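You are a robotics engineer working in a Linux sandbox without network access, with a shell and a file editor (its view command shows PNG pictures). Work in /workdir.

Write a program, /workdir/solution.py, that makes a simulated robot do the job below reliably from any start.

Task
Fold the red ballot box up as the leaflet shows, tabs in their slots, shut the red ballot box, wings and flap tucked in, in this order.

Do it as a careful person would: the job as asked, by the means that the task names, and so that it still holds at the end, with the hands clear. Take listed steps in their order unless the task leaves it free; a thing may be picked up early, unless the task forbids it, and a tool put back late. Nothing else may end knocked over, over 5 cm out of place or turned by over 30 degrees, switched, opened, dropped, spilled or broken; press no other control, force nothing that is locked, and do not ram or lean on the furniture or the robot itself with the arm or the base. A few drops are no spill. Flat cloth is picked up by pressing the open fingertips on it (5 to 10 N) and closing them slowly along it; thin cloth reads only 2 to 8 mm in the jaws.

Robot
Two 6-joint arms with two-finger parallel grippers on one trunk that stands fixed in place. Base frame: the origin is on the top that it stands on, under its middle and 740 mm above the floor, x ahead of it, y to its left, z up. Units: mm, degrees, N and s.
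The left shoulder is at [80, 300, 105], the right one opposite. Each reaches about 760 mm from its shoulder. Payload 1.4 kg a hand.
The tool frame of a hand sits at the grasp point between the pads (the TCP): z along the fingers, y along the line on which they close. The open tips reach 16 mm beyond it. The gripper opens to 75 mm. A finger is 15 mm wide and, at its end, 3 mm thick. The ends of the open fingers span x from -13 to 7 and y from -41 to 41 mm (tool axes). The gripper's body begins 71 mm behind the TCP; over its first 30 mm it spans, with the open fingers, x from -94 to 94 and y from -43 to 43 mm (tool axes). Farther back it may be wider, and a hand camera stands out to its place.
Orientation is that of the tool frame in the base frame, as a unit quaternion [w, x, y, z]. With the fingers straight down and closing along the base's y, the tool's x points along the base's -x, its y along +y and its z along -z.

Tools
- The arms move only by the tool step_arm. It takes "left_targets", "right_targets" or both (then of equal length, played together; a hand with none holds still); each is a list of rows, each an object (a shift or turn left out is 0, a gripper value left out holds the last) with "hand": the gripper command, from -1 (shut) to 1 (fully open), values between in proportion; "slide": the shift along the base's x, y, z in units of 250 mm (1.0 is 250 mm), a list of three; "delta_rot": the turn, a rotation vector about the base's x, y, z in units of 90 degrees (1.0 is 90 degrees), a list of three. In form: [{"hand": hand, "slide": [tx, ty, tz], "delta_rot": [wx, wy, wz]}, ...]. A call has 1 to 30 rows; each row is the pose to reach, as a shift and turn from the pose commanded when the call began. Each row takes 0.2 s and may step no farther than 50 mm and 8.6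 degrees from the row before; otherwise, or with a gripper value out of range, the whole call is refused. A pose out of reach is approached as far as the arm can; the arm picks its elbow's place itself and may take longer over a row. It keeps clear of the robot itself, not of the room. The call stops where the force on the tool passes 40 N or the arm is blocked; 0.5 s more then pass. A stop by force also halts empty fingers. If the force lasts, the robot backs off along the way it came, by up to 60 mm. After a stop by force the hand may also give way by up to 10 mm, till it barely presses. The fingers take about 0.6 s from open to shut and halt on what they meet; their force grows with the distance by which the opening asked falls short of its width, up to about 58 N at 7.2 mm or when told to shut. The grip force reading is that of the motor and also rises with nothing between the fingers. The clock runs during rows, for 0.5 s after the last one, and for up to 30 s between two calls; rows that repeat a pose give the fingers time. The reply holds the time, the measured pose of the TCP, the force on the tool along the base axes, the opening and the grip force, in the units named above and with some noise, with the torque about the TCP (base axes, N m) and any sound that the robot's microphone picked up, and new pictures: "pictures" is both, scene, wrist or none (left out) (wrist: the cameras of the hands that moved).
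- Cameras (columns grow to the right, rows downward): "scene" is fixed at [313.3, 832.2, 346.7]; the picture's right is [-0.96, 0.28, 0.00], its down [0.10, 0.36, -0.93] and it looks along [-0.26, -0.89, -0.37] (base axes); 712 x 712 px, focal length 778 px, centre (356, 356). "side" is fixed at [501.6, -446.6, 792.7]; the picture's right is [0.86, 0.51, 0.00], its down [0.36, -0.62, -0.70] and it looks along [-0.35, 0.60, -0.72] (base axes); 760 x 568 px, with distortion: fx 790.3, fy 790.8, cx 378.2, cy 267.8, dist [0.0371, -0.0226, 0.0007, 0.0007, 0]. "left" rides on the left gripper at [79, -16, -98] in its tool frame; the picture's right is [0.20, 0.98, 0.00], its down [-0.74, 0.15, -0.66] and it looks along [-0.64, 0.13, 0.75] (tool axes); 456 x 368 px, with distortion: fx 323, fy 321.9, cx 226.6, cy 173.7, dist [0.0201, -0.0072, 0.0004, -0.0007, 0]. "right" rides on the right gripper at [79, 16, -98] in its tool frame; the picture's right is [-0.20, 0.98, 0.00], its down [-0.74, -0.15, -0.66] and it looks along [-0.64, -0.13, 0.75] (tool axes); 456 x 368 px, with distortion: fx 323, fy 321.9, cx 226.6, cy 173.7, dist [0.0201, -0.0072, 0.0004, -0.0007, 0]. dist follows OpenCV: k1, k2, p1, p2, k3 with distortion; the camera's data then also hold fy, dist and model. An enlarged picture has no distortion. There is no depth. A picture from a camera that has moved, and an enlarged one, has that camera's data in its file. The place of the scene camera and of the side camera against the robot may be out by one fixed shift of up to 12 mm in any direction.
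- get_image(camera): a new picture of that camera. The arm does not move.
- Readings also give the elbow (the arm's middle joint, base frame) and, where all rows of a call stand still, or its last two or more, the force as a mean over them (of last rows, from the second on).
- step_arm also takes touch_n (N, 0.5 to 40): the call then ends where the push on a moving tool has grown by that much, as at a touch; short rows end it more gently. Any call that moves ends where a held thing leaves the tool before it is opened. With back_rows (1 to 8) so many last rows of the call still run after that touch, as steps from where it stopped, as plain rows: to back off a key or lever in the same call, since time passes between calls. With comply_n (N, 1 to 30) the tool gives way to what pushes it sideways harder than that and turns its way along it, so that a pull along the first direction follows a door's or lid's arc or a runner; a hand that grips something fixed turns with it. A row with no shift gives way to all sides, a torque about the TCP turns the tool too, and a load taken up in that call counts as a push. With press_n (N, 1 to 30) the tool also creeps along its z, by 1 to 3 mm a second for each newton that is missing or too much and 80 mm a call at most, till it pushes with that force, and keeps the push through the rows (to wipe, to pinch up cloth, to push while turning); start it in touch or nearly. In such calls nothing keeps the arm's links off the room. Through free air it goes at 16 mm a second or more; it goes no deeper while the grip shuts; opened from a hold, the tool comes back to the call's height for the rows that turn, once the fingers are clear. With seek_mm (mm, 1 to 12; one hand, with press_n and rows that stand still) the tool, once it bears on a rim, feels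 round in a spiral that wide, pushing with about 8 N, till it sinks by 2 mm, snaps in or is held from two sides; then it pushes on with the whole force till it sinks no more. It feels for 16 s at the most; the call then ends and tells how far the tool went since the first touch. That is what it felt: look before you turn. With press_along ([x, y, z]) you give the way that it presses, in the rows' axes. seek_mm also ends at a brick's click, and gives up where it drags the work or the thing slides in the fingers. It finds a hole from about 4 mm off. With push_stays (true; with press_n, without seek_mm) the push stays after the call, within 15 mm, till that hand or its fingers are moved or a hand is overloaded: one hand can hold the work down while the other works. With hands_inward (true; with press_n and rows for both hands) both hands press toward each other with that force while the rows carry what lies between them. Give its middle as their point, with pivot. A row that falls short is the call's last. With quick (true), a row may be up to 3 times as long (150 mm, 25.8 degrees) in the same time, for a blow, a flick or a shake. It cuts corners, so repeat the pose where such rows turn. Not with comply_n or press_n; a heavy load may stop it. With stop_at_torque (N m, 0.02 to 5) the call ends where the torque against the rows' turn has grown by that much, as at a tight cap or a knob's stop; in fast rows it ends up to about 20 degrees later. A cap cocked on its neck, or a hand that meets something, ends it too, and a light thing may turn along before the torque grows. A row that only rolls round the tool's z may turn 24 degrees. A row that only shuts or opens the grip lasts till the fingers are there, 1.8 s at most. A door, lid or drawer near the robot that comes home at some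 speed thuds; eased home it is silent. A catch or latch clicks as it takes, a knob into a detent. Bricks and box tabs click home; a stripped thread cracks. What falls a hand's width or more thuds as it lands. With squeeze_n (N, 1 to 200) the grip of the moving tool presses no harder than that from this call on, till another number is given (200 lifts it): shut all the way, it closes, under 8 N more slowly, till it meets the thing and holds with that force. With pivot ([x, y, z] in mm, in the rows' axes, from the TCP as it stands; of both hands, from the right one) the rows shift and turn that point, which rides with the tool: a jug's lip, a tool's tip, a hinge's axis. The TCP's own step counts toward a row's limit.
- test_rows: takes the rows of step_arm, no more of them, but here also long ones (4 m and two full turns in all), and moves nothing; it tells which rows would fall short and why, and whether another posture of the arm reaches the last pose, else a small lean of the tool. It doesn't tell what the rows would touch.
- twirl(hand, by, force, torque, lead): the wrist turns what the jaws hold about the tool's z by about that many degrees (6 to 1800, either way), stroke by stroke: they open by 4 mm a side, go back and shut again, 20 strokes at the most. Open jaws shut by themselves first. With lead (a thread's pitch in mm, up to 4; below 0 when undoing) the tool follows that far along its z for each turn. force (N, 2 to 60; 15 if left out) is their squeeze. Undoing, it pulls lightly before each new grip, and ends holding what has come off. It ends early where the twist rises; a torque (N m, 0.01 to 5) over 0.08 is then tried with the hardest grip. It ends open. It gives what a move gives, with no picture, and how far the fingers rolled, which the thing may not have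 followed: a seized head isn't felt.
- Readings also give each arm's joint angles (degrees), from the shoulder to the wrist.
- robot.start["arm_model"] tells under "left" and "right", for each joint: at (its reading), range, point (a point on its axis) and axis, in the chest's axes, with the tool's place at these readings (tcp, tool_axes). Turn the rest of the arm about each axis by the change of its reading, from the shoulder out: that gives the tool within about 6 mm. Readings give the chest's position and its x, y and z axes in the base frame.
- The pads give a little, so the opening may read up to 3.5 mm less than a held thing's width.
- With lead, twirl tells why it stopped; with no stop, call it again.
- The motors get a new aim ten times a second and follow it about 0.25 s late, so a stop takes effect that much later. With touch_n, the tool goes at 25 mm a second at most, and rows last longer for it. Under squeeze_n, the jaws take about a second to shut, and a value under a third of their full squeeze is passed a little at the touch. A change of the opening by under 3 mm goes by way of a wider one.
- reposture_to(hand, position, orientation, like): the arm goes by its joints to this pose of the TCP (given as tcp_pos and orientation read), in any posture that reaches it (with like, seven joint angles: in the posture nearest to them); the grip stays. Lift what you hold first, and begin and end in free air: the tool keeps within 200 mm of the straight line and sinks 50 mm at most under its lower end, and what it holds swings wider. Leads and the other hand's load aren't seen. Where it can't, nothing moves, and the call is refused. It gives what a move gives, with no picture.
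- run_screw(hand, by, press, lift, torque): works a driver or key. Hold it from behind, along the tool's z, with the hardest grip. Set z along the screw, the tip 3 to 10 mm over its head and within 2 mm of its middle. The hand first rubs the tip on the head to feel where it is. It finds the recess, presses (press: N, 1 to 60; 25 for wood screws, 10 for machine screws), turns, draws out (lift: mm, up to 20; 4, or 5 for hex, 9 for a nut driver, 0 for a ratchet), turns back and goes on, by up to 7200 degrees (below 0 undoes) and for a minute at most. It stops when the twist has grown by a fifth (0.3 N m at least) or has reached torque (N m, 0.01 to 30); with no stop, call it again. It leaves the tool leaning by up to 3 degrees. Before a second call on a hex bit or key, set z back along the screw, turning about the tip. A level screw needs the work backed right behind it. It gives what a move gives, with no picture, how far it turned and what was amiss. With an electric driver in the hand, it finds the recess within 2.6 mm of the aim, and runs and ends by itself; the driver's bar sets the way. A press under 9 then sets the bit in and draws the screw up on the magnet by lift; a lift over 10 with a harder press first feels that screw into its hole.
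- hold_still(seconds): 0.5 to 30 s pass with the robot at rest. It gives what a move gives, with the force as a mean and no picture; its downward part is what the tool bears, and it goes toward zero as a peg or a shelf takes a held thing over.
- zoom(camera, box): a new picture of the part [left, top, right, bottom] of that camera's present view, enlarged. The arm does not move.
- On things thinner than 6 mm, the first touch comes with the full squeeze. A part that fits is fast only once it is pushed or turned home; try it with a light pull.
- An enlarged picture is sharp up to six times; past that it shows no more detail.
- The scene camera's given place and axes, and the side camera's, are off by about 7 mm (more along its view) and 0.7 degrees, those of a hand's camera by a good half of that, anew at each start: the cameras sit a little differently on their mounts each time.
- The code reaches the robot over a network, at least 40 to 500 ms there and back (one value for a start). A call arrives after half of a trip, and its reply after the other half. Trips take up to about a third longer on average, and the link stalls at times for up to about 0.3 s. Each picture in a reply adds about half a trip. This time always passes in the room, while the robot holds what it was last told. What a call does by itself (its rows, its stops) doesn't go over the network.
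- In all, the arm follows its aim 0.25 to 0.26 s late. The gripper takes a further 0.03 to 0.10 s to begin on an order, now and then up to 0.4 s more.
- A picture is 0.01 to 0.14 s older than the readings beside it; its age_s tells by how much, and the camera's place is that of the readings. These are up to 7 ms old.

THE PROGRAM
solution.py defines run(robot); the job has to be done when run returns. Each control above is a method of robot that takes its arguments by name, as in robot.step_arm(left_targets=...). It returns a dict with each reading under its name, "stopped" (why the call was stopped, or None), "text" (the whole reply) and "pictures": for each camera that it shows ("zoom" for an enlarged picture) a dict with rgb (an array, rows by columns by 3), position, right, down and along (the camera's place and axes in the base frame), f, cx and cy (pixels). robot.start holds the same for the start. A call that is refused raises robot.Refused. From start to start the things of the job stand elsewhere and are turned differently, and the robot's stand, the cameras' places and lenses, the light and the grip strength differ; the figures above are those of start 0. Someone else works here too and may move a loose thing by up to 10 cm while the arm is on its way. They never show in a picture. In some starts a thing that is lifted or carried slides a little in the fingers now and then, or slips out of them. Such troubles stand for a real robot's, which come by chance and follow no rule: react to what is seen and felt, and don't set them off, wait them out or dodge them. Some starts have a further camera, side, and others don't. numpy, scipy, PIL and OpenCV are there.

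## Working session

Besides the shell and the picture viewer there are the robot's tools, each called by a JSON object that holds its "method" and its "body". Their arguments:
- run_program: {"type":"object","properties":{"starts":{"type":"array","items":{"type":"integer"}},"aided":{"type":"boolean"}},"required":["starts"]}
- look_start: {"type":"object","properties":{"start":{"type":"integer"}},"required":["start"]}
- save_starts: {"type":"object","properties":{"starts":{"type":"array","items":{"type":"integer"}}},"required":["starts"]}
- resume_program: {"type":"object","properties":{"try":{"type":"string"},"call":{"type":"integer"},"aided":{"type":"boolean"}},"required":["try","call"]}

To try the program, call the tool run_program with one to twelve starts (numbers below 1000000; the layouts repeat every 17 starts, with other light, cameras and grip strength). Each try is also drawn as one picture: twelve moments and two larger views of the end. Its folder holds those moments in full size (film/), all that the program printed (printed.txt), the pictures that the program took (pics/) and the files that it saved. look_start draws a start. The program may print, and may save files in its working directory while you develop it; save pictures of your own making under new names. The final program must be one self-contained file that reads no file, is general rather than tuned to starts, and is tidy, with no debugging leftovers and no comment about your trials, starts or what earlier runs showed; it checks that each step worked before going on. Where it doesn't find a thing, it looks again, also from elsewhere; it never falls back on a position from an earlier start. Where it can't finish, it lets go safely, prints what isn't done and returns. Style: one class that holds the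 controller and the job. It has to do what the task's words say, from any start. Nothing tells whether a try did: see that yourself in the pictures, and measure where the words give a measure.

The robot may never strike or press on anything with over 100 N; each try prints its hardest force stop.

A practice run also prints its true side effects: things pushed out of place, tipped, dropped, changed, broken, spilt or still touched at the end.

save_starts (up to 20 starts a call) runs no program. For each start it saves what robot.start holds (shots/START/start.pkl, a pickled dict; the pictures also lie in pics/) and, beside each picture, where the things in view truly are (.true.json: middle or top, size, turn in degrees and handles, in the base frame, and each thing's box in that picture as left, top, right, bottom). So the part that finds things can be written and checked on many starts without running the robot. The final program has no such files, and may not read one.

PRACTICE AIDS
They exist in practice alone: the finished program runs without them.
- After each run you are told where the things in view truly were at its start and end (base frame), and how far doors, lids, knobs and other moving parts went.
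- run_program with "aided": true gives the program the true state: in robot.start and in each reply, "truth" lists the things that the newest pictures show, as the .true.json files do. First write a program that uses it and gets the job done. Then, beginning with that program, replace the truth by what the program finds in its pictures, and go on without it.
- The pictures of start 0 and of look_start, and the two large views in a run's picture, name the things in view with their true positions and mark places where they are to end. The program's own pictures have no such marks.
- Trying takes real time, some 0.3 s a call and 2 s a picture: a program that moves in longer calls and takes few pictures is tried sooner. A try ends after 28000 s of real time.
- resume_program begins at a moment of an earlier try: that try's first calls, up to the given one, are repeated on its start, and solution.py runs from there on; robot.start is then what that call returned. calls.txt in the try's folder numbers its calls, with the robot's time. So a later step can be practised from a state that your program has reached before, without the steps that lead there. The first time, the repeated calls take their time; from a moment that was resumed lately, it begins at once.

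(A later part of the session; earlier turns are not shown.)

```bash
cd /workdir; cat dev/d_job.py
```

```text
    # ------------------------------------------------------------ handling

    def press(self, hand, aim):
        """Brings the shut fingers down on an aim and presses with its push."""
        self.travel(hand, self.moved(aim, (0, 0, 20)))
        self.move(12, hold=1, **{hand: self.moved(aim, (0, 0, -2), 0.2)})
        self.move(12, hold=2, **{hand: self.moved(aim, (0, 0, -2), 1)})

    def lift_off(self, hand, by=(0, 0, 30), grip=None):
        """Takes the load off a hand where it is, and draws it away."""
        here = self.aim(self.tip(hand), self.box_axes().T @ self.pose(hand)[1], grip=grip)
        self.move(20, **{hand: [here, self.moved(here, by)]})

    def pin(self, hand, points, way, leans):
        """Presses the floor down at one of some points, clear of the other hand's way and of what that folds."""
        ways = ([self.aim((*point, 2 * HALF + 6 * abs(r[2, 0])), r, (0, 0, -20), 0, angles=angles, touch=["floor"])
                 for angles in ({}, zip(NAMES[1:], way[-1].state[6:]))]
                for r in tool_turns(leans) for point in points)
        self.press(hand, self.roomiest(hand, ways, self.sweep(OTHER[hand], way[-3:]), 20)[0])

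    def push_aim(self, crease, angle, panel, point, r, angles=(), touch=()):
        """The aim at which the shut fingers bear on a panel's outside, near a point, with a crease at an angle."""
        angles = {crease: angle, **dict(angles)}
        place, frame = self.spot(panel, (*point, 0), angles)
        skin = BLADE_SKIN @ r.T @ frame + (*point, 0)
        depth = skin[on_panel(INDEX[panel], skin[:, :2]), 2].max()
        _, hinge, (dx, dy), _ = PANELS[crease]
        lever = abs(np.subtract(point, hinge) @ (dy, -dx))
        force = MOMENT[crease.rstrip("+-")] / lever * np.clip((angle - self.angle(crease)) / 20, 0, 1)
        return self.aim(place - (depth + HALF) * frame[:, 2], r, force * frame[:, 2], 0, angles=angles,
                        touch=[panel, *touch])

    # ------------------------------------------------------------ the front wall

    def find_table_edge(self, hand):
        """Feels for the table's far edge, beside the blank."""
        frames, near, far = panel_frames(self.box), 230.0, 430.0
        lines = [block(np.arange(near + 40, far, 10), (y,), (0,)) for y in SIGN[hand] * np.arange(0, 420, 10)]
        y = next(line[0, 1] for line in lines[12:] if card_distance(frames, line).min() > 22)
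        r = self.box_axes().T @ axes((0.15, 0, -1), (0, -SIGN[hand], 0))
        for _ in range(4):
            x = (near + far) / 2
            aim = self.aim(self.to_box(np.array([x, y, 15])), r, grip=0)
            self.travel(hand, aim, margin=10)
            self.move(12, hold=2, **{hand: self.moved(aim, (0, 0, -27))})
            near, far = (x, far) if self.pose(hand)[0][2] > -4.5 else (near, x)
            self.move(**{hand: aim})
        self.edge = far + 4

    def drag_blank(self, hand, shift):
        """Presses on the flat blank's middle and slides it along the table."""
        along = self.box_axes().T @ np.r_[shift, 0]
        along += 9 * unit(along)
        ways = ([self.aim((0, y, 3) + t * along, r, 3.2 * unit(along) - (0, 0, 9), 0, touch=NAMES) for t in (0, 0.5, 1)]
                for r in tool_turns((0, 20)) for y in (45, 20, -10))
        way = self.roomiest(hand, ways, enough=35)
        start = self.moved(way[0], (0, 0, 0))
        start.load = (np.array([0, 0, -9.0]), start.load[1])
        self.press(hand, start)
        self.move(10, hold=1, **{hand: [self.moved(a, (0, 0, -2), 1) for a in way]})
        self.lift_off(hand)
        self.box[:2] += shift

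    def raise_front(self, hand):
        other = OTHER[hand]
        self.find_table_edge(hand)
        self.travel(hand, self.home[hand])
        x = 45 * np.sign(self.box_axes()[0, 0])
        for _ in range(4):
            lack = self.edge + 6 - self.to_base((x, -95, 0))[0]
            if abs(lack - -8) < 14:
                break
            self.drag_blank(other, (lack + 8, 0))
            self.travel(other, self.home[other])
            self.look()
        self.check('edge')
        self.scoop_front(hand, x)

    def scoop_front(self, hand, x):
        other = OTHER[hand]
        ways = ([self.push_aim("front", a, "front", (x, y), r) for a, y in
                 ((-4, -110), (12, -110), (30, -107), (50, -104), (70, -104), (90, -104), (110, -104), (128, -104), (144, -104))]
                for r in blade_turns((0, 1, 0), (40, 34, 28, 22)))
        way = self.roomiest(hand, ([self.moved(w[0], (0, -30, z)) for z in (45, 0)] + w for w in ways), MAST_BALLS, 18)
        points = [p for p in product((x, 0, -x), (25, 40)) if self.to_base((*p, 0))[0] < self.edge - 35]
        self.pin(other, points, way, (0, 20, 35))
        self.travel(hand, way[0])
        self.follow(hand, way[1:], 2.5)
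        self.move(**{hand: [self.moved(a, (0, 0, 0)) for a in way[-2:-5:-1]] + [self.moved(way[-4], (0, -35, 10))]})
        self.box[STATE["front"]] = sprung(144)
        self.lift_off(other, (0, 0, 40))
        self.look()

    # ------------------------------------------------------------ the front wall as a handle

    def stations(self, goal):
        """Places (x, y, z, yaw) of the box on the way to a goal (x, y, yaw)."""
        change = np.array([*goal[:2], 0, goal[2]]) - self.box[:4]
        change[3] = (change[3] + 180) % 360 - 180
        return [self.box[:4] + t * change for t in np.linspace(0, 1, 2 + int(abs(change[3]) / 15))]

    def take_hold(self, hand, goal, leans=(0, 20, -20), places=(0,), other=None):
        """Grips the front wall from above, in a way that lets the box be taken to a goal."""
        ways = ([self.aim((x, -56.5, 24), r, grip=44, box=box, touch=["front"]) for box in self.stations(goal)]
                for lean in leans for x in places for side in (1, -1)
                for r in [axes((sind(lean), 0, -cosd(lean)), (side, 0, 0))])
        aim = self.roomiest(hand, ways, other)[0]
        over = self.moved(aim, (0, -40 * cosd(self.angle("front")), 0))
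        self.travel(hand, self.moved(over, (0, 0, 55)))
        offset = self.follow(hand, over, 2.5, 2)
        self.move(hold=4, **{hand: self.moved(aim, offset, grip=0)})
        self.holder, self.handle = hand, (self.to_box(aim.pose[0]), self.box_axes().T @ aim.pose[1])
        self.box[STATE["front"]] = 90

    def held_aim(self, box=None, lift=0.0, tilt=0.0, press=0.0):
        """The holding hand's aim for a place of the box, lifted, or tilted so that its + end rises."""
        (place, r), lean, pivot = self.handle, turn(y=-tilt), np.array([-98 * np.sign(tilt), 0, 0])
        return self.aim(pivot + lean @ (place - pivot) + (0, 0, lift), lean @ r, (0, 0, -press), 0, box=box)

    def carry(self, goal):
        stations = self.stations(goal)
        self.move(**{self.holder: [self.held_aim(box, 3) for box in stations]})
        self.box[:4] = stations[-1]
        self.follow(self.holder, self.held_aim(), 2.5, 2)

    def let_go(self):
        hand, self.holder = self.holder, None
        here = self.aim(self.tip(hand), self.handle[1], grip=44)
        self.move(hold=3, **{hand: here})
        self.move(**{hand: self.moved(here, (0, 0, 60))})

    # ------------------------------------------------------------ the back wall

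    def back_ways(self, x):
        for r in blade_turns((0, -1, 0), (54, 48, 42)):
            way = [self.push_aim("back", a, "flap", (x, y), r) for a, y in ((5, 274), (20, 270), (38, 266), (56, 262), (74, 258), (92, 250))]
            way += [self.push_aim("back", a, "lid", (x, y), r) for a, y in ((102, 200), (106, 145))]
            way += [self.push_aim("back", a, "back", (x, 106), r, {"lid": min(0, 125 - a)}, ["lid"]) for a in (108, 122, 136, 146, 154)]
            yield [self.moved(way[0], (0, 30, z)) for z in (30, 0)] + way

    def raise_back(self, hand, goal):
        other, end = OTHER[hand], np.sign(cosd(goal[2]))
        self.travel(other, self.home[other])
        self.take_hold(hand, goal)
        self.carry(goal);self.look()
        way = self.roomiest(other, self.back_ways(52 * end))
        self.travel(other, way[0])
        self.move(hold=2, **{hand: self.held_aim(tilt=13 * end)})
        self.follow(other, way[1:3], 3, 1)
        self.move(**{hand: self.held_aim()})
        self.let_go()
        upright, aslant = (self.aim((48 * end, -22, 2), turn(x=lean) @ axes((0, 0, -1), (-end, 0, 0)), (0, 0, -20), 0, touch=["floor"])
                           for lean in (8, 38))
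        self.press(hand, upright)
        self.follow(other, way[3:-5], 8, 0)
        self.move(10, **{hand: aslant});self.snap('lean','side');self.show('lean')
        self.verbose=1
        self.follow(other, way[-5:], 2)
        self.verbose=0
        self.snap('end');self.show('end')
        self.move(**{other: [self.moved(a, (0, 0, 0)) for a in way[:-6:-2]] + [self.moved(way[-5], (0, 60, 10))]})
        self.move(10, **{hand: upright})
        self.lift_off(hand, (0, 0, 80))
        self.look()

    # ------------------------------------------------------------ ears and side walls

    def ear_ways(self, wall, end, top=160):
        name, side = f"{wall} ear{MARK[end]}", 1 if wall == "back" else -1
        first = self.angle(name)
        angles = np.linspace(first - 12, top, 2 + int((top - first) / 24))
        for lean, swing, roll in product((40, 50, 28), (0.3, 0), range(0, 360, 45)):
            r = turn(y=end * lean) @ turn(z=roll) @ DOWN
            way = [self.push_aim(name, a, name, (134 * end, 76 * side), turn(z=-end * side * swing * (a - 30)) @ r, (),
                                 ["floor", "outer" + MARK[end]])
                   for a in angles]
            yield [self.moved(way[0], (30 * end, 5 * side, 30))] + way

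    def fold_ear(self, hand, wall, end):
        name = f"{wall} ear{MARK[end]}"
        way = self.roomiest(hand, self.ear_ways(wall, end), enough=20)
        self.travel(hand, way[0])
        self.follow(hand, way[1:], 2);self.snap('ear','side');self.show('ear')
        self.box[STATE[name]] = sprung(way[-1].state[STATE[name]])
        back = [self.moved(a, (0, 0, 0)) for a in way[::-1] if a.state[STATE[name]] > self.angle(name) - 30]
        self.move(12, **{hand: back});self.snap('earback','side');self.show('earback')
        self.move(**{hand: self.moved(back[-1], (30 * end, 0, 30))});self.snap('earout','side');self.show('earout')

    def side_ways(self, end):
        outer, inner = "outer" + MARK[end], "inner" + MARK[end]
        for y, r in product((0, 30, -30), blade_turns((-end, 0, 0), (54, 48, 42))):
            way = [self.push_aim(outer, a, inner, (x * end, y), r) for a, x in ((9, 216), (28, 213), (50, 210), (72, 208), (92, 205))]
            yield [self.moved(way[0], (30 * end, 0, z)) for z in (30, 0)] + way

    def raise_side(self, hand, end):
        way = self.roomiest(hand, self.side_ways(end), enough=18)
        self.travel(hand, way[0])
        self.move(hold=2, **{self.holder: self.held_aim(tilt=8 * end)});self.snap('tilt','side');self.show('tilt')
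        self.follow(hand, way[1:3], 3, 1)
        self.move(**{self.holder: self.held_aim(press=4)})
        self.follow(hand, way[3:], 3, 1);self.snap('side','side');self.show('side')
        self.move(**{hand: [self.moved(a, (12 * end, 0, -8)) for a in way[:-4:-1]] + [self.moved(way[-3], (45 * end, 0, -10))]})
        self.box[STATE["outer" + MARK[end]]] = sprung(92)

    def nudge_back(self, hand, end):
        """Pushes the back wall upright by its wing, so that its ears lie low enough for the side walls."""
        wing = "wing" + MARK[end]
        ways = ([self.push_aim("back", a, wing, (122 * end, 186), r, angles, ["lid"])
                 for a, angles in ((self.angle("back") - 10, {}), (85, {}), (96, {"lid": 4, wing: 4}))]
                for back, slant, roll in product((20, 8, -4), (50, 65, 35), range(0, 360, 45))
                for r in [turn(x=-back) @ turn(y=end * slant) @ turn(z=roll) @ DOWN])
        way = self.roomiest(hand, ways, enough=18)
        self.travel(hand, way[0])
        self.follow(hand, way[1:], 4, 1);self.snap('nudge','side');self.show('nudge')
        self.move(**{hand: [self.moved(a, (0, 0, 0)) for a in way[::-1]]})

    def roll_ways(self, end):
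        outer, top, inner = (name + MARK[end] for name in ("outer", "top", "inner"))
        for slant, y, side in product((8, 16, 24, 0), (-14, -26, -2), (-1,)):
            way = []
            for wall, roll, lean in ((self.angle(outer) - 14, 0, 38), (62, 10, 36), (82, 18, 32), (90, 38, 26), (90, 62, 22),
                                     (90, 86, 20), (90, 108, 16), (90, 130, 10), (90, 150, 3), (90, 166, 0), (90, 180, 0)):
                angles = {outer: wall, top: roll / 2, inner: roll / 2}
                place, frame = self.spot(inner, (214 * end, y, -HALF), angles)
                r = turn(x=slant) @ turn(y=end * lean) @ axes((0, 0, -1), (0, side, 0))
                grip = 70 if roll < 90 else (100.5 - end * place[0]) / cosd(lean)
                push = MOMENT["inner"] / 50 * frame[:, 2] * min(1, (roll + 1) / 18) if roll < 90 else (-2.5 * end, 0, -2.4 * sind(roll))
                way.append(self.aim(place, r, push, grip, (0, -end * np.sign(r[0, 1]) * grip / 2, 0), angles,
                                    touch=[outer, top, inner, "floor", "front ear" + MARK[end], "back ear" + MARK[end]]))
            yield [self.moved(way[0], (25 * end, 0, 0))] + way

    def roll_side(self, hand, end):
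        way = self.roomiest(hand, self.roll_ways(end), enough=18)
        self.travel(hand, way[0])
        offset = self.follow(hand, way[1:5], 9, 0)
        self.follow(hand, way[5:-1], 2, 0, offset)
        self.last=way[-1];self.check('straddle');self.seat_tabs(hand, end, way[-1])

    def seat_tabs(self, hand, end, last):
        """Pinches the double wall, bears down and loosens the jaws, so that they drag the tabs into their slots."""
        upright, y = self.box_axes().T @ last.pose[1], self.to_box(last.pose[0])[1]

        def aim(grip, press=0, z=28):
            return self.aim((95 * end, y, z), upright, (0, 0, -press), grip)

        self.clicks = 0
        for loose in (10.2, 9.6, 10.6):
            self.move(hold=3, **{hand: aim(7)})
            self.move(5, hold=2, **{hand: aim(7, 30)})
            self.move(hold=2, **{hand: aim(loose, 30)});self.show('seat',[hand])
            self.move(hold=1, **{hand: aim(15, z=22)})
            if self.clicks >= 2:
                break
        self.move(hold=1, **{hand: aim(30)})
        self.move(**{hand: aim(30, z=95)})
        for name, angle in (("outer", 90), ("top", 83), ("inner", 97), ("front ear", 90), ("back ear", 90)):
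            self.box[STATE[name + MARK[end]]] = angle
        if self.clicks < 2:
            self.press(hand, self.roomiest(hand, self.top_ways(end, (0, 10), 15), enough=18)[0])
            self.lift_off(hand)
        self.look()

    def top_ways(self, end, leans, force):
        """Ways to press on the top of a side wall."""
        for lean, slant, side in product(leans, (0, 15, -15), (1, -1)):
            r = turn(x=slant) @ turn(y=end * lean) @ axes((0, 0, -1), (side, 0, 0))
            yield [self.aim((94 * end, 0, 66), r, (0, 0, -force), 0,
                            touch=[n + MARK[end] for n in ("outer", "top", "inner", "front ear", "back ear")])]

    # ------------------------------------------------------------ the lid

    def beside_lid(self, end, steps, touch):
        """Ways in from the side of the upright lid; a step is (x, y, z on the lid, opening, wing's angle, force on it)."""
        wing, upright = "wing" + MARK[end], {"lid": 90 - self.angle("back")}
        origin, lid = self.spot("lid", (0, 0, 0), upright)
        for slant in (52, 60, 44):
            r = lid @ axes((-end * sind(slant), -cosd(slant), 0), (0, 1, 0))
            yield [self.aim(origin + lid @ (x * end, y, z), r, lid @ (-end * sind(angle), 0, cosd(angle)) * force, grip,
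                            (0, np.sign(r[:, 1] @ lid[:, 2]) * grip / 2, 0), {wing: angle, **upright}, touch=[wing, *touch])
                   for x, y, z, grip, angle, force in steps]

    def fold_wing(self, hand, end):
        """Sweeps a wing round with one finger, pinches it toward the lid and lets it spring back."""
        steps = [(x, 160, *rest) for x, *rest in (
            (150, -28, 56, 0, 0), (120, -22, 56, 0, 0), (120, 14, 56, 20, 1.2), (110, 32, 56, 52, 2.4), (88, 38, 56, 90, 3),
            (70, 34, 48, 116, 3), (59, 25, 34, 138, 2), (54, 12.5, 14, 161, 0),
            (54, 22, 27, 161, 0), (54, 36, 41, 140, 0), (56, 50, 55, 120, 0), (62, 68, 74, 95, 0))]
        way = self.roomiest(hand, self.beside_lid(end, steps, ["lid"]), enough=14)
        self.travel(hand, way[0])
        offset = self.follow(hand, way[1:7], 3, 2)
        self.follow(hand, way[7], 99, 0, offset);self.snap('pinch','side');self.show('pinch',[hand])
        self.move(6, **{hand: [self.moved(a, offset) for a in way[8:]]})
        self.move(**{hand: self.moved(way[-1], (75 * end, 0, 45))})
        self.box[STATE["wing" + MARK[end]]] = 95
        self.look()

    def pin_side(self, hand, end):
        """Presses the box down by the top of a side wall, leaning out of the lid's way."""
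        r = turn(y=end * 32) @ axes((0, 0, -1), (0, -1, 0))
        for x in (93.5, 91.5, 95.5):
            aim = self.aim((x * end, -5, 67), r, (0, 0, -22), 0)
            self.travel(hand, self.moved(aim, (0, 0, 25)))
            offset = self.follow(hand, self.moved(aim, (0, 0, 5)), 1.2, 3) - (0, 0, 3)
            for share in (0, 0.3, 1):
                self.move(8, hold=2, **{hand: self.moved(aim, offset, share)});self.show('pin',[hand])
                if self.tip(hand)[2] < 58:
                    break
            else:
                return
            self.lift_off(hand, (0, 0, 40))
            self.look()
        raise Unfinished("the box could not be held down")

    def bend_ways(self, end):
        """Ways on which a hand grips the flap from above and bends it, with the lid leaning back."""
        lean, flap = self.angle("back") + self.angle("lid") - 90, self.angle("flap")
        stages = [(305, 40, lean, flap, 0), (250, 40, lean, flap, 0), (250, 0, lean, flap, 0), (250, 0, -8, 30, 2.5),
                  (250, 0, -15, 58, 3), (250, 0, -20, 84, 3), (250, 0, -20, 107, 3),
                  (250, 0, -16, 85, 1.5), (250, 0, -10, 58, 0), (250, 40, -10, 58, 0), (310, 40, -10, 58, 0)]
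        for slant, x, side in product((30, 38, 22), (0, -25), (-1, 1)):
            way = []
            for y, grip, lean, angle, force in stages:
                angles = {"lid": 90 + lean - self.angle("back"), "flap": angle}
                place, frame = self.spot("flap", (end * (x - (y - 250) * sind(slant)), y, 0), angles)
                way.append(self.aim(place, frame @ axes((end * sind(slant), -cosd(slant), 0), (side * end, 0, 0)),
                                    (0, force, -1), grip, angles=angles, touch=["flap"]))
            yield way

    def crease_flap(self, hand, end):
        way = self.roomiest(hand, self.bend_ways(end), enough=18)
        self.travel(hand, way[0])
        offset = self.follow(hand, way[1], 2.5, 2)
        self.move(hold=4, **{hand: self.moved(way[2], offset)})
        self.verbose=2
        self.follow(hand, way[3:7], 3, 2, offset, (0, 1, 0))
        self.verbose=0
        self.move(hold=1, **{hand: [self.moved(a, offset, 1) for a in way[7:9]]})
        self.move(hold=3, **{hand: self.moved(way[9], offset)})
        self.move(**{hand: self.moved(way[10], offset)})
        self.box[6:] = way[-1].state[6:]

    def rise(self):
        """The lid's angle over the level."""
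        return 180 - self.angle("back") - self.angle("lid")

    def lid_ways(self, end, y, stages):
        """Ways on which the rear finger takes the lid down.

        A stage gives the back wall's angle, the lid's rise, the flap's angle, the opening, and the push on lid and flap."""
        for slant, side in product((25, 35, 12), (1, -1)):
            way = []
            for back, rise, flap, grip, on_lid, on_flap in stages:
                angles = {"back": back, "lid": 180 - back - rise, "flap": flap}
                r = turn(x=np.clip(90 - rise, 0, 30)) @ turn(y=-end * slant) @ axes((0, 0, -1), (side, 0, 0))
                place, lid = self.spot("lid", (20 * end, y, -HALF), angles)
                push = on_lid * lid[:, 2] + on_flap * self.spot("flap", (0, 0, 0), angles)[1][:, 2]
                corner = (-6 * np.sign(r[2, 0]), np.sign(r[1, 1]) * (grip / 2 if grip else -2), 0)
                way.append(self.aim(place, r, push, grip, corner, angles, touch=["lid", "flap", "front"]))
            yield way

    def lower_lid(self, hand, end):
        """Creases the lid: takes it nearly down and lets it come back."""
        back, first, flap = self.angle("back"), self.rise(), self.angle("flap")
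        stages = [(back, first + 9, flap, 0, 0, 0)] + [(89, a, flap, 0, 2.4, 0) for a in (76, 54, 32, 10) if a < first]
        way = self.roomiest(hand, self.lid_ways(end, 212, stages), enough=18)
        self.travel(hand, way[0])
        self.follow(hand, way[1:], 2.5, 2, free=(0, 1, 1))
        self.move(12, **{hand: [self.moved(a, (0, 0, 8)) for a in way[:-4:-1]]})
        self.box[STATE["lid"]] = sprung(80)

    def shut_lid(self, hand, end):
        """The rear finger takes the lid down, while the front one bends the flap in behind the front wall."""
        flap = self.angle("flap")
        stages = [(self.angle("back"), self.rise() + 16, flap, 75, 0, 0), (89, 34, flap, 75, 1, 0), (88, 33, 76, 62, 0.5, 2),
                  (87, 33, 90, 50, 0.5, 3), (86, 33, 107, 38, 1.2, 3), (86, 27, 104, 38, 1.8, 3), (86, 21, 100, 38, 2, 3),
                  (86, 21, 98, 75, 2, 0), (86, 10, 92, 75, 2.8, 0), (86, -1, 86, 75, 4, 0)]
        way = self.roomiest(hand, self.lid_ways(end, 202, stages), enough=18)
        self.travel(hand, way[0])
        offset = np.zeros(3)
        self.verbose=2
        for aim in way[1:]:
            offset = self.follow(hand, aim, 2.5, 2, offset, (0, 1, 1))
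        self.verbose=0
        self.lift_off(hand, (0, -25, 50))
        self.box[6:] = way[-1].state[6:]
```

```bash
cd /workdir; cat dev/devkit.py dev/exp.py dev/off.py /tmp/lib.py /tmp/s6.py
```

```text
import pickle, base64, zlib, time, traceback
from PIL import Image
np.set_printoptions(precision=1, suppress=True, linewidth=200)
TN={'front wall':'front','back wall':'back','lid':'lid','tuck flap':'flap'}
for w,e in (('right','+'),('left','-')):
    TN.update({w+' front ear':'front ear'+e,w+' back ear':'back ear'+e,w+' outer wall':'outer'+e,w+' wall top':'top'+e,w+' inner wall':'inner'+e,w+' lid wing':'wing'+e})
def short(n): return {'front':'F','back':'B','lid':'L','flap':'P'}.get(n) or (''.join(w[0] for w in n.split())+n[-1])
def ints(v): return '['+','.join(f'{x:.0f}' for x in v)+']'
OFFLINE=False
class Dev(BallotBoxJob):
    def __init__(s,robot):
        s.n=0;s.truth={};s.t0=time.time();s.fresh=set()
        if STATE_BLOB:
            s.__dict__.update(pickle.loads(zlib.decompress(base64.b64decode(STATE_BLOB))));s.robot=robot;s.t0=time.time();s.verbose=0;s.__dict__.setdefault('clicks',0);s.__dict__.setdefault('braced',None);s.__dict__.setdefault('unsure',set(HANDS))
        else: super().__init__(robot)
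        s.note(robot.start)
    def note(s,r):
        if r.get('truth'): s.fresh=set()
        for x in r.get('truth') or []:
            if x['name'].startswith('red ballot box'): s.truth[TN.get(x['name'][15:],x['name'][15:])]=x;s.fresh.add(TN.get(x['name'][15:],''))
    def call(s,control,**a):
        s.n+=1;r=super().call(control,**a);s.note(r)
        extra=[l for l in r['text'].split('\n') if not l.startswith(('chest','taken','t:','left_','right_')) and 'times;' not in l and 'joints allow' not in l]
        if extra: print('TEXT',s.n,extra)
        return r
    def drive(s,ways,*a,**k):
        for h,w in ways.items():
            for q,g in w:
                if joint_room(q)<1: print('LIMIT',s.n+1,h,ints(q));break
        return super().drive(ways,*a,**k)
    def true_state(s):
        t=s.truth;x=s.box.copy()
        for n in NAMES[1:]:
            if n in t: x[STATE[n]]=t[n]['now']
        x[:2]=t['']['centre'][:2];x[3]=t['']['yaw']
        if 'outer+' in s.fresh and 'outer-' in s.fresh:
            u=np.array(t['outer+']['pivot'])-t['outer-']['pivot'];x[3]=np.degrees(np.arctan2(u[1],u[0]))
        return x
    def gauge(s):
        "offset between my frame and the truth"
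        t=s.true_state();s.dyaw=s.box[3]-t[3];s.dpos=s.box[:3]-turn(z=s.dyaw)@t[:3]
    def cheat(s):
        t=s.true_state();t[:3]=turn(z=s.dyaw)@t[:3]+s.dpos;t[3]+=s.dyaw;s.box=t
    def show(s,tag,hands=HANDS):
        t=s.true_state() if s.truth else s.box
        a=' '.join(f"{short(n)}={t[STATE[n]]:.0f}"+('' if n in s.fresh else '?') for n in NAMES[1:] if abs(t[STATE[n]])>1.5 and not(n[:4]=='wing' and 85<t[STATE[n]]<93 and tag[0]==' ') and not(n=='front' and 88<t[STATE[n]]<92) and not(n[-1] in '+-' and n[:4]!='wing' and t[STATE['top'+n[-1]]]>79 and t[STATE['inner'+n[-1]]]>93 and tag!='seat'))
        b=s.truth.get('',{})
        print(f"{tag}#{s.n}",' '.join(f"{h[0].upper()}{ints(s.tip(h))}f{ints(s.force(h))}g{s.opening(h):.0f}" for h in hands),ints(b.get('centre',s.box[:2])),f"{t[3]:.0f}/{b.get('tilt',0)}",a if a!=getattr(s,'last_a',0) else '');s.last_a=a
    def keep(s,name,view,state=None,overlay=True):
        im=view.rgb.copy()
        if overlay:
            for u in silhouette(view,s.camera_pose(view),panel_frames(s.box if state is None else state))[2]: cv2.circle(im,tuple(np.round(u).astype(int).tolist()),1,(0,255,255),-1)
        Image.fromarray(im).save(f'v{s.n:03d}_{name}_{view.camera}.jpg',quality=88)
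    def snap(s,name,*cams,overlay=False):
        for c in cams or s.fixed: s.keep(name,s.picture(c),overlay=overlay)
    def check(s,name):
        d={k:v for k,v in s.__dict__.items() if k!='robot'};d['reading']={k:v for k,v in s.reading.items() if k!='pictures'}
        for k in('eye','fixed'): d[k]={c:SimpleNamespace(**{a:b for a,b in v.__dict__.items() if a not in('rgb','excess','red')}) for c,v in d[k].items()}
        pickle.dump(d,open(f'ck_{name}.pkl','wb'));print('CHECK',name,'call',s.n,'t',s.reading['t'],'real',round(time.time()-s.t0))
    def roomiest(s,hand,ways,other=None,*a,**k):
        t=time.time();w=super().roomiest(hand,ways,other,*a,**k);o=s.shape(OTHER[hand]) if other is None else other
        R=np.array([[3*joint_room(q),*s.rooms(hand,q,a.grip or 0,panel_frames(a.state),o,a.touch)] for a in w for q in [motor_angles(hand,a.pose,s.error[hand])]])
        r=turn(z=-w[-1].state[3])@w[-1].pose[1]
        if s.verbose or OFFLINE or R.min()<10: print(' plan',hand,ints(R.min(0)),'z',ints(100*r[:,2]),'x',ints(100*r[:,0]),'q',ints(s.command(hand,w[-1])),f'{time.time()-t:.1f}s')
        return w
    def look(s,*a,**k):
        s.snap('look');s.cheat();s.show('look',())
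    verbose=0
    def trace(s,hand,aim,lack,offset):
        if s.verbose:
            if s.verbose>1: s.snap('t',s.cam)
            s.show(f' lack{ints(lack)}off{ints(offset)}',[hand])
    cam='side'
    def audit(s,hand,aims,tag=''):
        "clearances of aims: joints, root, mast, other arm, table, card"
        other=s.shape(OTHER[hand]);fr=panel_frames(s.box);g=s.grip[hand]
        for a in aims:
            g=g if a.grip is None else a.grip
            q=motor_angles(hand,a.pose,s.error[hand]);print(tag,ints(s.command(hand,a)),ints(s.rooms(hand,q,g,fr,other)))
    def close(s,name,cam,point,mm=30):
        "zoomed picture round a point given in box axes"
        if cam in HANDS:
            p,r=s.pose(cam);place,look=s.mount[cam];e=s.error[cam];pose=(p+r@(place+e[12:15]),r@look@turn(*e[15:]));v=s.eye[cam]
        else: v=s.fixed[cam];pose=s.camera_pose(v)
        w=s.to_base(np.asarray(point,float));u=project(v,pose,w);h=v.size/v.size[0]*mm*v.focal[0]/np.linalg.norm(w-pose[0]);u=np.clip(u,h,v.size-h)
        r=s.call('zoom',camera=cam,box=[int(x) for x in(*(u-h),*(u+h))])
        im=(255*(r['pictures']['zoom']['rgb']/255.)**.6).astype(np.uint8);Image.fromarray(im).save(f'v{s.n:03d}_{name}_{cam}.jpg',quality=88)
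    def point(s,hand,at):
        p,r=s.pose(hand);return s.to_box(p+r@at)
    def setup(s):
        print('found',s.find_blank(),s.box[:4])
        for h in HANDS: s.take_over(h,(s.sent[h][0]+[-20,0,10],s.sent[h][1]))
        fit=s.calibrate();print('share',np.round(fit.share,2).tolist(),'apex',fit.apex);print(s.box[:4],{k:v for k,v in s.error.items()})
        if s.truth: s.gauge();print('gauge',s.dpos,s.dyaw)
        s.check('cal')
def run(robot):
    s=Dev(robot);s.home={h:np.array([0,15,82,78,90,0.]) for h in HANDS}
    s.shut_lid('left',1);s.look();s.check('shut')
    s.lift_off('right',(20,0,40))
    for h in HANDS: s.travel(h,s.home[h])
    s.look();s.call('hold_still',seconds=10);s.look()
"offline run of the built solution.py on an ideal robot (needs a checkpoint blob)"
import sys,numpy as np
G={};exec(open('/workdir/solution.py').read(),G)
from scipy.spatial.transform import Rotation
D=G['Dev'];G['OFFLINE']=True
def call(s,control,**a):
    s.n+=1;r=dict(s.reading);r.update(text='',stopped=None)
    for h in G['HANDS']:
        p,R=s.sent[h]
        if getattr(s,'want',{}).get(h) is not None:
            pose,load=s.want[h];q=G['motor_angles'](h,pose,s.error[h])+G['FLEX']*G['torques'](h,G['motor_angles'](h,pose,s.error[h]),*load);p,R=G['chain'](h,q)[0]
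        r[h+'_tcp_pos']=p-16*R[:,2];r[h+'_orientation']=np.roll(Rotation.from_matrix(R).as_quat(),1);r[h+'_gripper_width']=max(s.grip[h],2.5)
    s.reading=r;return r
D.call=call;D.force=lambda s,h:np.array([0,0,9.]);D.close=D.snap=D.show=D.look=D.cheat=D.check=lambda *a,**k:None
old,oldt=D.move,D.travel
def move(s,*a,**k):
    s.want=getattr(s,'want',{})
    for h in G['HANDS']:
        if h in k: w=k[h][-1] if isinstance(k[h],list) else k[h];s.want[h]=(w.pose,w.load)
    old(s,*a,**k)
def travel(s,h,*a,**k):
    s.want=getattr(s,'want',{});s.want[h]=None;oldt(s,h,*a,**k)
D.move=move;D.travel=travel
def edge(s,h): s.edge=300
D.find_table_edge=edge
class R: start={}
G['run'](R())
import numpy as np
G={};exec(open('/workdir/solution.py').read(),G);globals().update(G)
class R: start={}
s=G['Dev'](R());s.home={h:np.array([0,15,82,78,90,0.]) for h in HANDS}
def rep(hand,way,other=None):
    o=MAST_BALLS if other is None else other
    Q=np.array([motor_angles(hand,a.pose,s.error[hand]) for a in way]);J=np.minimum(Q-LOW,HIGH-Q).min(0)
    Rr=np.array([s.rooms(hand,q,a.grip or 0,panel_frames(a.state),o,a.touch) for a,q in zip(way,Q)]).min(0)
    return f"room {s.room(hand,way,o):.0f} J{ints(J)} R{ints(Rr)}"
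exec(open('/tmp/lib.py').read())
import json
from PIL import Image
d='/workdir/runs/047_start11/pics/'
def view(n,cam):
    j=json.load(open(d+n+'.json'));j['rgb']=np.array(Image.open(d+n+'.png').convert('RGB'))
    return make_view(j,cam)
ims=[]
for n,box,tip in(('444_zoom',None,(-40.8,-62.6,78.7)),('448_zoom',(233,22,-79.6),(-2,43,210))):
    v=view(n,'side');pose=s.camera_pose(v);st=s.box.copy()
    if box: st[[0,1,3]]=box
    im=v.rgb.copy();r,p=panel_frames(st);pan=RIM[:,0].astype(int)
    for u in project(v,pose,np.einsum("nij,nj->ni", r[pan, :, :2], RIM[:, 1:3]) + p[pan]): cv2.circle(im,tuple(np.round(u).astype(int).tolist()),1,(0,255,255),-1)
    u=project(v,pose,s.to_base(np.array(tip,float)));cv2.circle(im,tuple(np.round(u).astype(int).tolist()),3,(0,255,0),-1)
    ims.append(im)
Image.fromarray(np.hstack(ims)).save('pics/m.png')
```

```bash
cd /workdir; ls runs; ls runs/030*/ | head -30; for r in 027 030 031 035 038 039; do echo == $r; f=$(ls runs/${r}*/*.py | head -1); sed -n '/^def run(robot)/,/^STATE_BLOB/p' $f | cut -c1-260 | head -14; done; cat runs/030*/printed.txt | cut -c1-200 | head -50
```

```text
002_start13
002_start16
003_start13
004_start11
005_start11
006_start11
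007_start3
008_start11
009_start3
009_start8
010_start11
010_start3
011_start11
012_start11
013_start11
014_start11
014_start3
015_start11
016_start11
017_start11
018_start11
019_start11
020_start11
021_start11
022_start11
023_start11
024_start11
025_start11
026_start11
027_start11
028_start11
029_start11
030_start11
031_start11
032_start11
033_start11
034_start11
035_start11
036_start11
037_start11
038_start11
039_start11
040_start11
041_start11
042_start11
043_start11
044_start11
045_start11
046_start11
047_start11
048_start11
049_start11
050_start11
051_start11
052_start11
053_start11
calls.txt
ck_B.pkl
ck_back.pkl
film
film.png
pics
printed.txt
solution.py
v108_look_scene.jpg
v109_look_side.jpg
v129_lean_side.jpg
v139_end_scene.jpg
v140_end_side.jpg
v144_look_scene.jpg
v145_look_side.jpg
v155_look_scene.jpg
v156_look_side.jpg
v163_look_scene.jpg
v164_look_side.jpg
== 027
def run(robot):
    s=Dev(robot);s.home={h:np.array([0,15,82,78,90,0.]) for h in HANDS}
    s.verbose=1;s.scoop_front('right',45);s.check('front');s.verbose=0
    s.raise_back('right',(205,-95,-15));s.check('back')

STATE_BLOB='eJzdWnl8FPUVz7EJN0QEGhqBVZBDkk2W3LF1BkJZJBIWAgQIMUx2Z7O77sXubA40ElpMCA5qZVLl8KBIFSgWkVoOYQaIQgNYWkvFAwzhSFKVgIBp1GJ/85v5bTaz96b99NPOHzO7M2/ee9/3fe/t7/eSGllDXXoEPKqZiXSkhcmbTcdQdielZ/gbEfAssxBmkqEH20mtvJQwmayUvNRaydCxGtJC2UmmmJmowo3LoBoVnhghfhCuESQt
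== 030
def run(robot):
    s=Dev(robot);s.home={h:np.array([0,15,82,78,90,0.]) for h in HANDS}
    s.raise_back('right',(205,-95,-15));s.check('back')
    s.travel('left',s.home['left'])
    s.take_hold('right',(220,-80,-55));s.carry((220,-80,-55));s.let_go();s.look()
    s.take_hold('right',(220,-55,-98),(-20,),(35,));s.carry((220,-55,-98));s.look();s.check('B')

STATE_BLOB='eJzVWnlAU1fWDxCQulK34rilizsEQgBBa+9D/IyKIgJFRSkE8kISQxKTFxCrNU4tiD6n/fRZ19patY5S/aw6M+7vuVtcyrQ6ta6ICzA6gqi1tR07b7shC8lL6Pzz5Y/cl/fOPef8zvbuPTc28crl8SL2M58YjAcYiJQCPBgzWzENwdwQsd9ig7IIJfDOZlQlyVfq9UZMkm+cQ+AhBagBM6NEDjFYgejyWDYKZKiIv+BGEYqLLdq5PJXG
== 031
def run(robot):
    s=Dev(robot);s.home={h:np.array([0,15,82,78,90,0.]) for h in HANDS}
    s.move(right=s.held_aim(press=4))
    for w in('front','back'): s.fold_ear('left',w,-1);s.look()
    s.check('ears')
    s.raise_side('left',-1);s.look();s.check('side')
    s.roll_side('left',-1);s.check('roll')

STATE_BLOB='eJzVWmlg01a2zuIEyhrWCUMBFyhrErLj0FKJ0MGUQAgJhL2JE8uxjWMbW06AQgl9ZQkVpa+IUqClZSgty4NHgc4AASSWkg7bo+2jQCklhEBgWBLCNhSmzJXuvYojx5adeX+ef1iydO655zvfOUf3HrlEtTJrcJD4mcf2Y4KtbNoXTBjtcNFGVrgQJH6rrLpCimXaOCi9Ok9nsdhodZ5tFsuE51NW2kGx09l+WnKGWlSj5dOhPi3ZHJ5Q
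== 035
def run(robot):
    s=Dev(robot);s.home={h:np.array([0,15,82,78,90,0.]) for h in HANDS}
    s.travel('left',s.home['left']);g=(238,-25,-108);s.carry(g)
    s.let_go();s.look()
    s.take_hold('right',g,(-38,),(45,));s.carry(g);s.move(right=s.held_aim(press=4));s.look()
    s.nudge_back('left',-1);s.look();s.check('nudge')
    s.roll_side('left',-1);s.check('roll')

STATE_BLOB='eJzVWntgE8W67yMtCAXK03J4uIgiSBuSvgviLBQJWIRCeUNPmzbbJiFtQpK2FKkULwKFRbm6HAUU5SoqIIiIWkCcRVA4Bb344AgKWlqgcFAK5XUQj97ZnZltHs2j9fxz80dms/vt9/p93zcz36RStfZuSoj8qRAG86HFQsYpPsJpL3EaBelGiPytKtYXcQLf2c4ZmDy9xWJ1MnnWBQIfmc8VO+2ckC0M1rHmWpmNTpyM+elYPIZwvMph
== 038
def run(robot):
    s=Dev(robot);s.home={h:np.array([0,15,82,78,90,0.]) for h in HANDS}
    way = s.roomiest('left', s.roll_ways(-1), enough=18)
    s.seat_tabs('left',-1,way[-1]);s.check('roll')
    s.travel('left',s.home['left'])
    g=(238,25,-72);s.carry(g);s.let_go();s.travel('right',s.home['right']);s.look()
    s.take_hold('left',g,(38,),(-38,));s.carry(g);s.move(left=s.held_aim(press=4));s.look()
    for w in('front','back'): s.fold_ear('right',w,1)
    s.look();s.check('ears2')
    s.raise_side('right',1);s.look();s.check('side2')
    s.roll_side('right',1);s.check('roll2')
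    if not OFFLINE: return
    s.travel('right',s.home['right'])
    g=(238,0,-92);s.carry(g);s.move(left=s.held_aim(press=4));s.look()
== 039
def run(robot):
    s=Dev(robot);s.home={h:np.array([0,15,82,78,90,0.]) for h in HANDS}
    s.fold_ear('right','front',1)
    s.look();s.check('ears2')
    s.raise_side('right',1);s.look();s.check('side2')
    s.roll_side('right',1);s.check('roll2')

STATE_BLOB='eJzVWntAE1e6DxDQ+kRrXaitprW1WiEkPOOrZxArKooIKj4LgQwkMZCQTFCsVtxbtdixtjquFVtbV12rrl5fvfVRnamP2qr12rqutr4QH+jVCoLWbd2t98ycc0KYkIRw95+bP3ImM9983/f7Xuec76RcueLTJIX0mcv1ZYOKuTGaIDaUsTsZIyfeUUjfymJ9Ec2xney0QZWnt1isjCrPOotjw/LpYsZOc9O5vqlUUa7EJ5VKUOALNCpo
 plan right [70,77,113,108,61,30] z [0,0,-100] x [-100,0,0] q [37,-9,132,57,87,53] 0.1s
look#109  [206,-100,2] -15/1 F=89 fe+=-2 fe-=-2
 plan left [94,100,99,15,18,24] z [34,-76,-55] x [-94,-28,-20] q [47,19,131,-14,63,58] 0.4s
lean#129 L[55,30,95]f[0,2,2]g0 R[48,-22,6]f[-2,-1,28]g0 [204,-106,2] -15/0 F=58 B=104 L=5 fe+=-2 fe-=-2
 lack[-1,13,-18]off[0,0,0]#130 L[53,33,68]f[-1,1,2]g0 [204,-106,2] -15/0 F=57 B=109 L=2 fe+=-2 fe-=-2
 lack[1,-0,-6]off[-0,10,-10]#131 L[51,34,52]f[-0,3,2]g0 [204,-106,2] -15/0 F=57 B=114 fe+=-2 fe-=-2
 lack[-1,-4,3]off[0,9,-14]#132 L[53,28,36]f[-1,2,5]g0 [204,-106,2] -15/0 F=57 B=129 fe+=-2 fe-=-2
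 lack[-1,-6,-0]off[-0,6,-12]#133 L[53,24,33]f[-2,6,7]g0 [204,-106,2] -15/0 F=57 B=135 L=-3 fe+=-2 be+=-2 w+=-4 fe-=-2 be-=-2
 lack[-0,-7,-4]off[-1,1,-12]#134 L[52,21,31]f[-4,11,11]g0 [205,-106,2] -15/0 F=57 B=139 L=-9 fe+=-2 be+=-8 w+=-6 fe-=-2 be-=-8
 lack[0,-5,-2]off[-1,-4,-15]#135 L[52,19,29]f[-6,17,14]g0 [205,-106,2] -15/0 F=57 B=143 L=-15 fe+=-2 be+=-16 w+=-6 fe-=-2 be-=-16
 lack[0,-4,-1]off[-1,-9,-17]#136 L[52,18,28]f[-5,19,14]g0 [205,-106,2] -15/0 F=57 B=144 L=-17 fe+=-2 be+=-20 w+=-6 fe-=-2 be-=-20
 lack[-0,-3,0]off[-1,-12,-18]#137 L[52,17,27]f[-5,20,17]g0 [205,-106,2] -15/0 F=57 B=146 L=-20 fe+=-2 be+=-25 w+=-6 fe-=-2 be-=-25
 lack[0,-2,1]off[-1,-15,-17]#138 L[52,16,26]f[-7,22,17]g0 [205,-106,2] -15/0 F=57 B=148 L=-22 fe+=-2 be+=-29 w+=-6 fe-=-2 be-=-29
end#140 L[52,16,26]f[-7,22,17]g0 R[49,-23,5]f[-2,-5,28]g0 [205,-107,2] -15/0 
look#145  [205,-106,2] -15/0 F=65 B=84 L=-8 fe+=-2 be+=-12 fe-=-2 be-=-12
CHECK back call 145 t 289.7 real 127
 plan right [39,48,68,236,61,31] z [0,0,-100] x [100,-0,0] q [68,-5,128,56,86,-56] 0.0s
look#156  [217,-88,2] -55/0 F=82 B=81 L=-8 fe+=-2 be+=-12 fe-=-2 be-=-12
 plan right [94,26,88,257,59,29] z [-34,-0,-94] x [94,-0,-34] q [63,-16,137,39,80,-17] 0.0s
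look#164  [217,-60,3] -98/2 F=88 B=79 L=-8 fe+=-2 be+=-12 fe-=-2 be-=-12
CHECK B call 164 t 322.8 real 170
```

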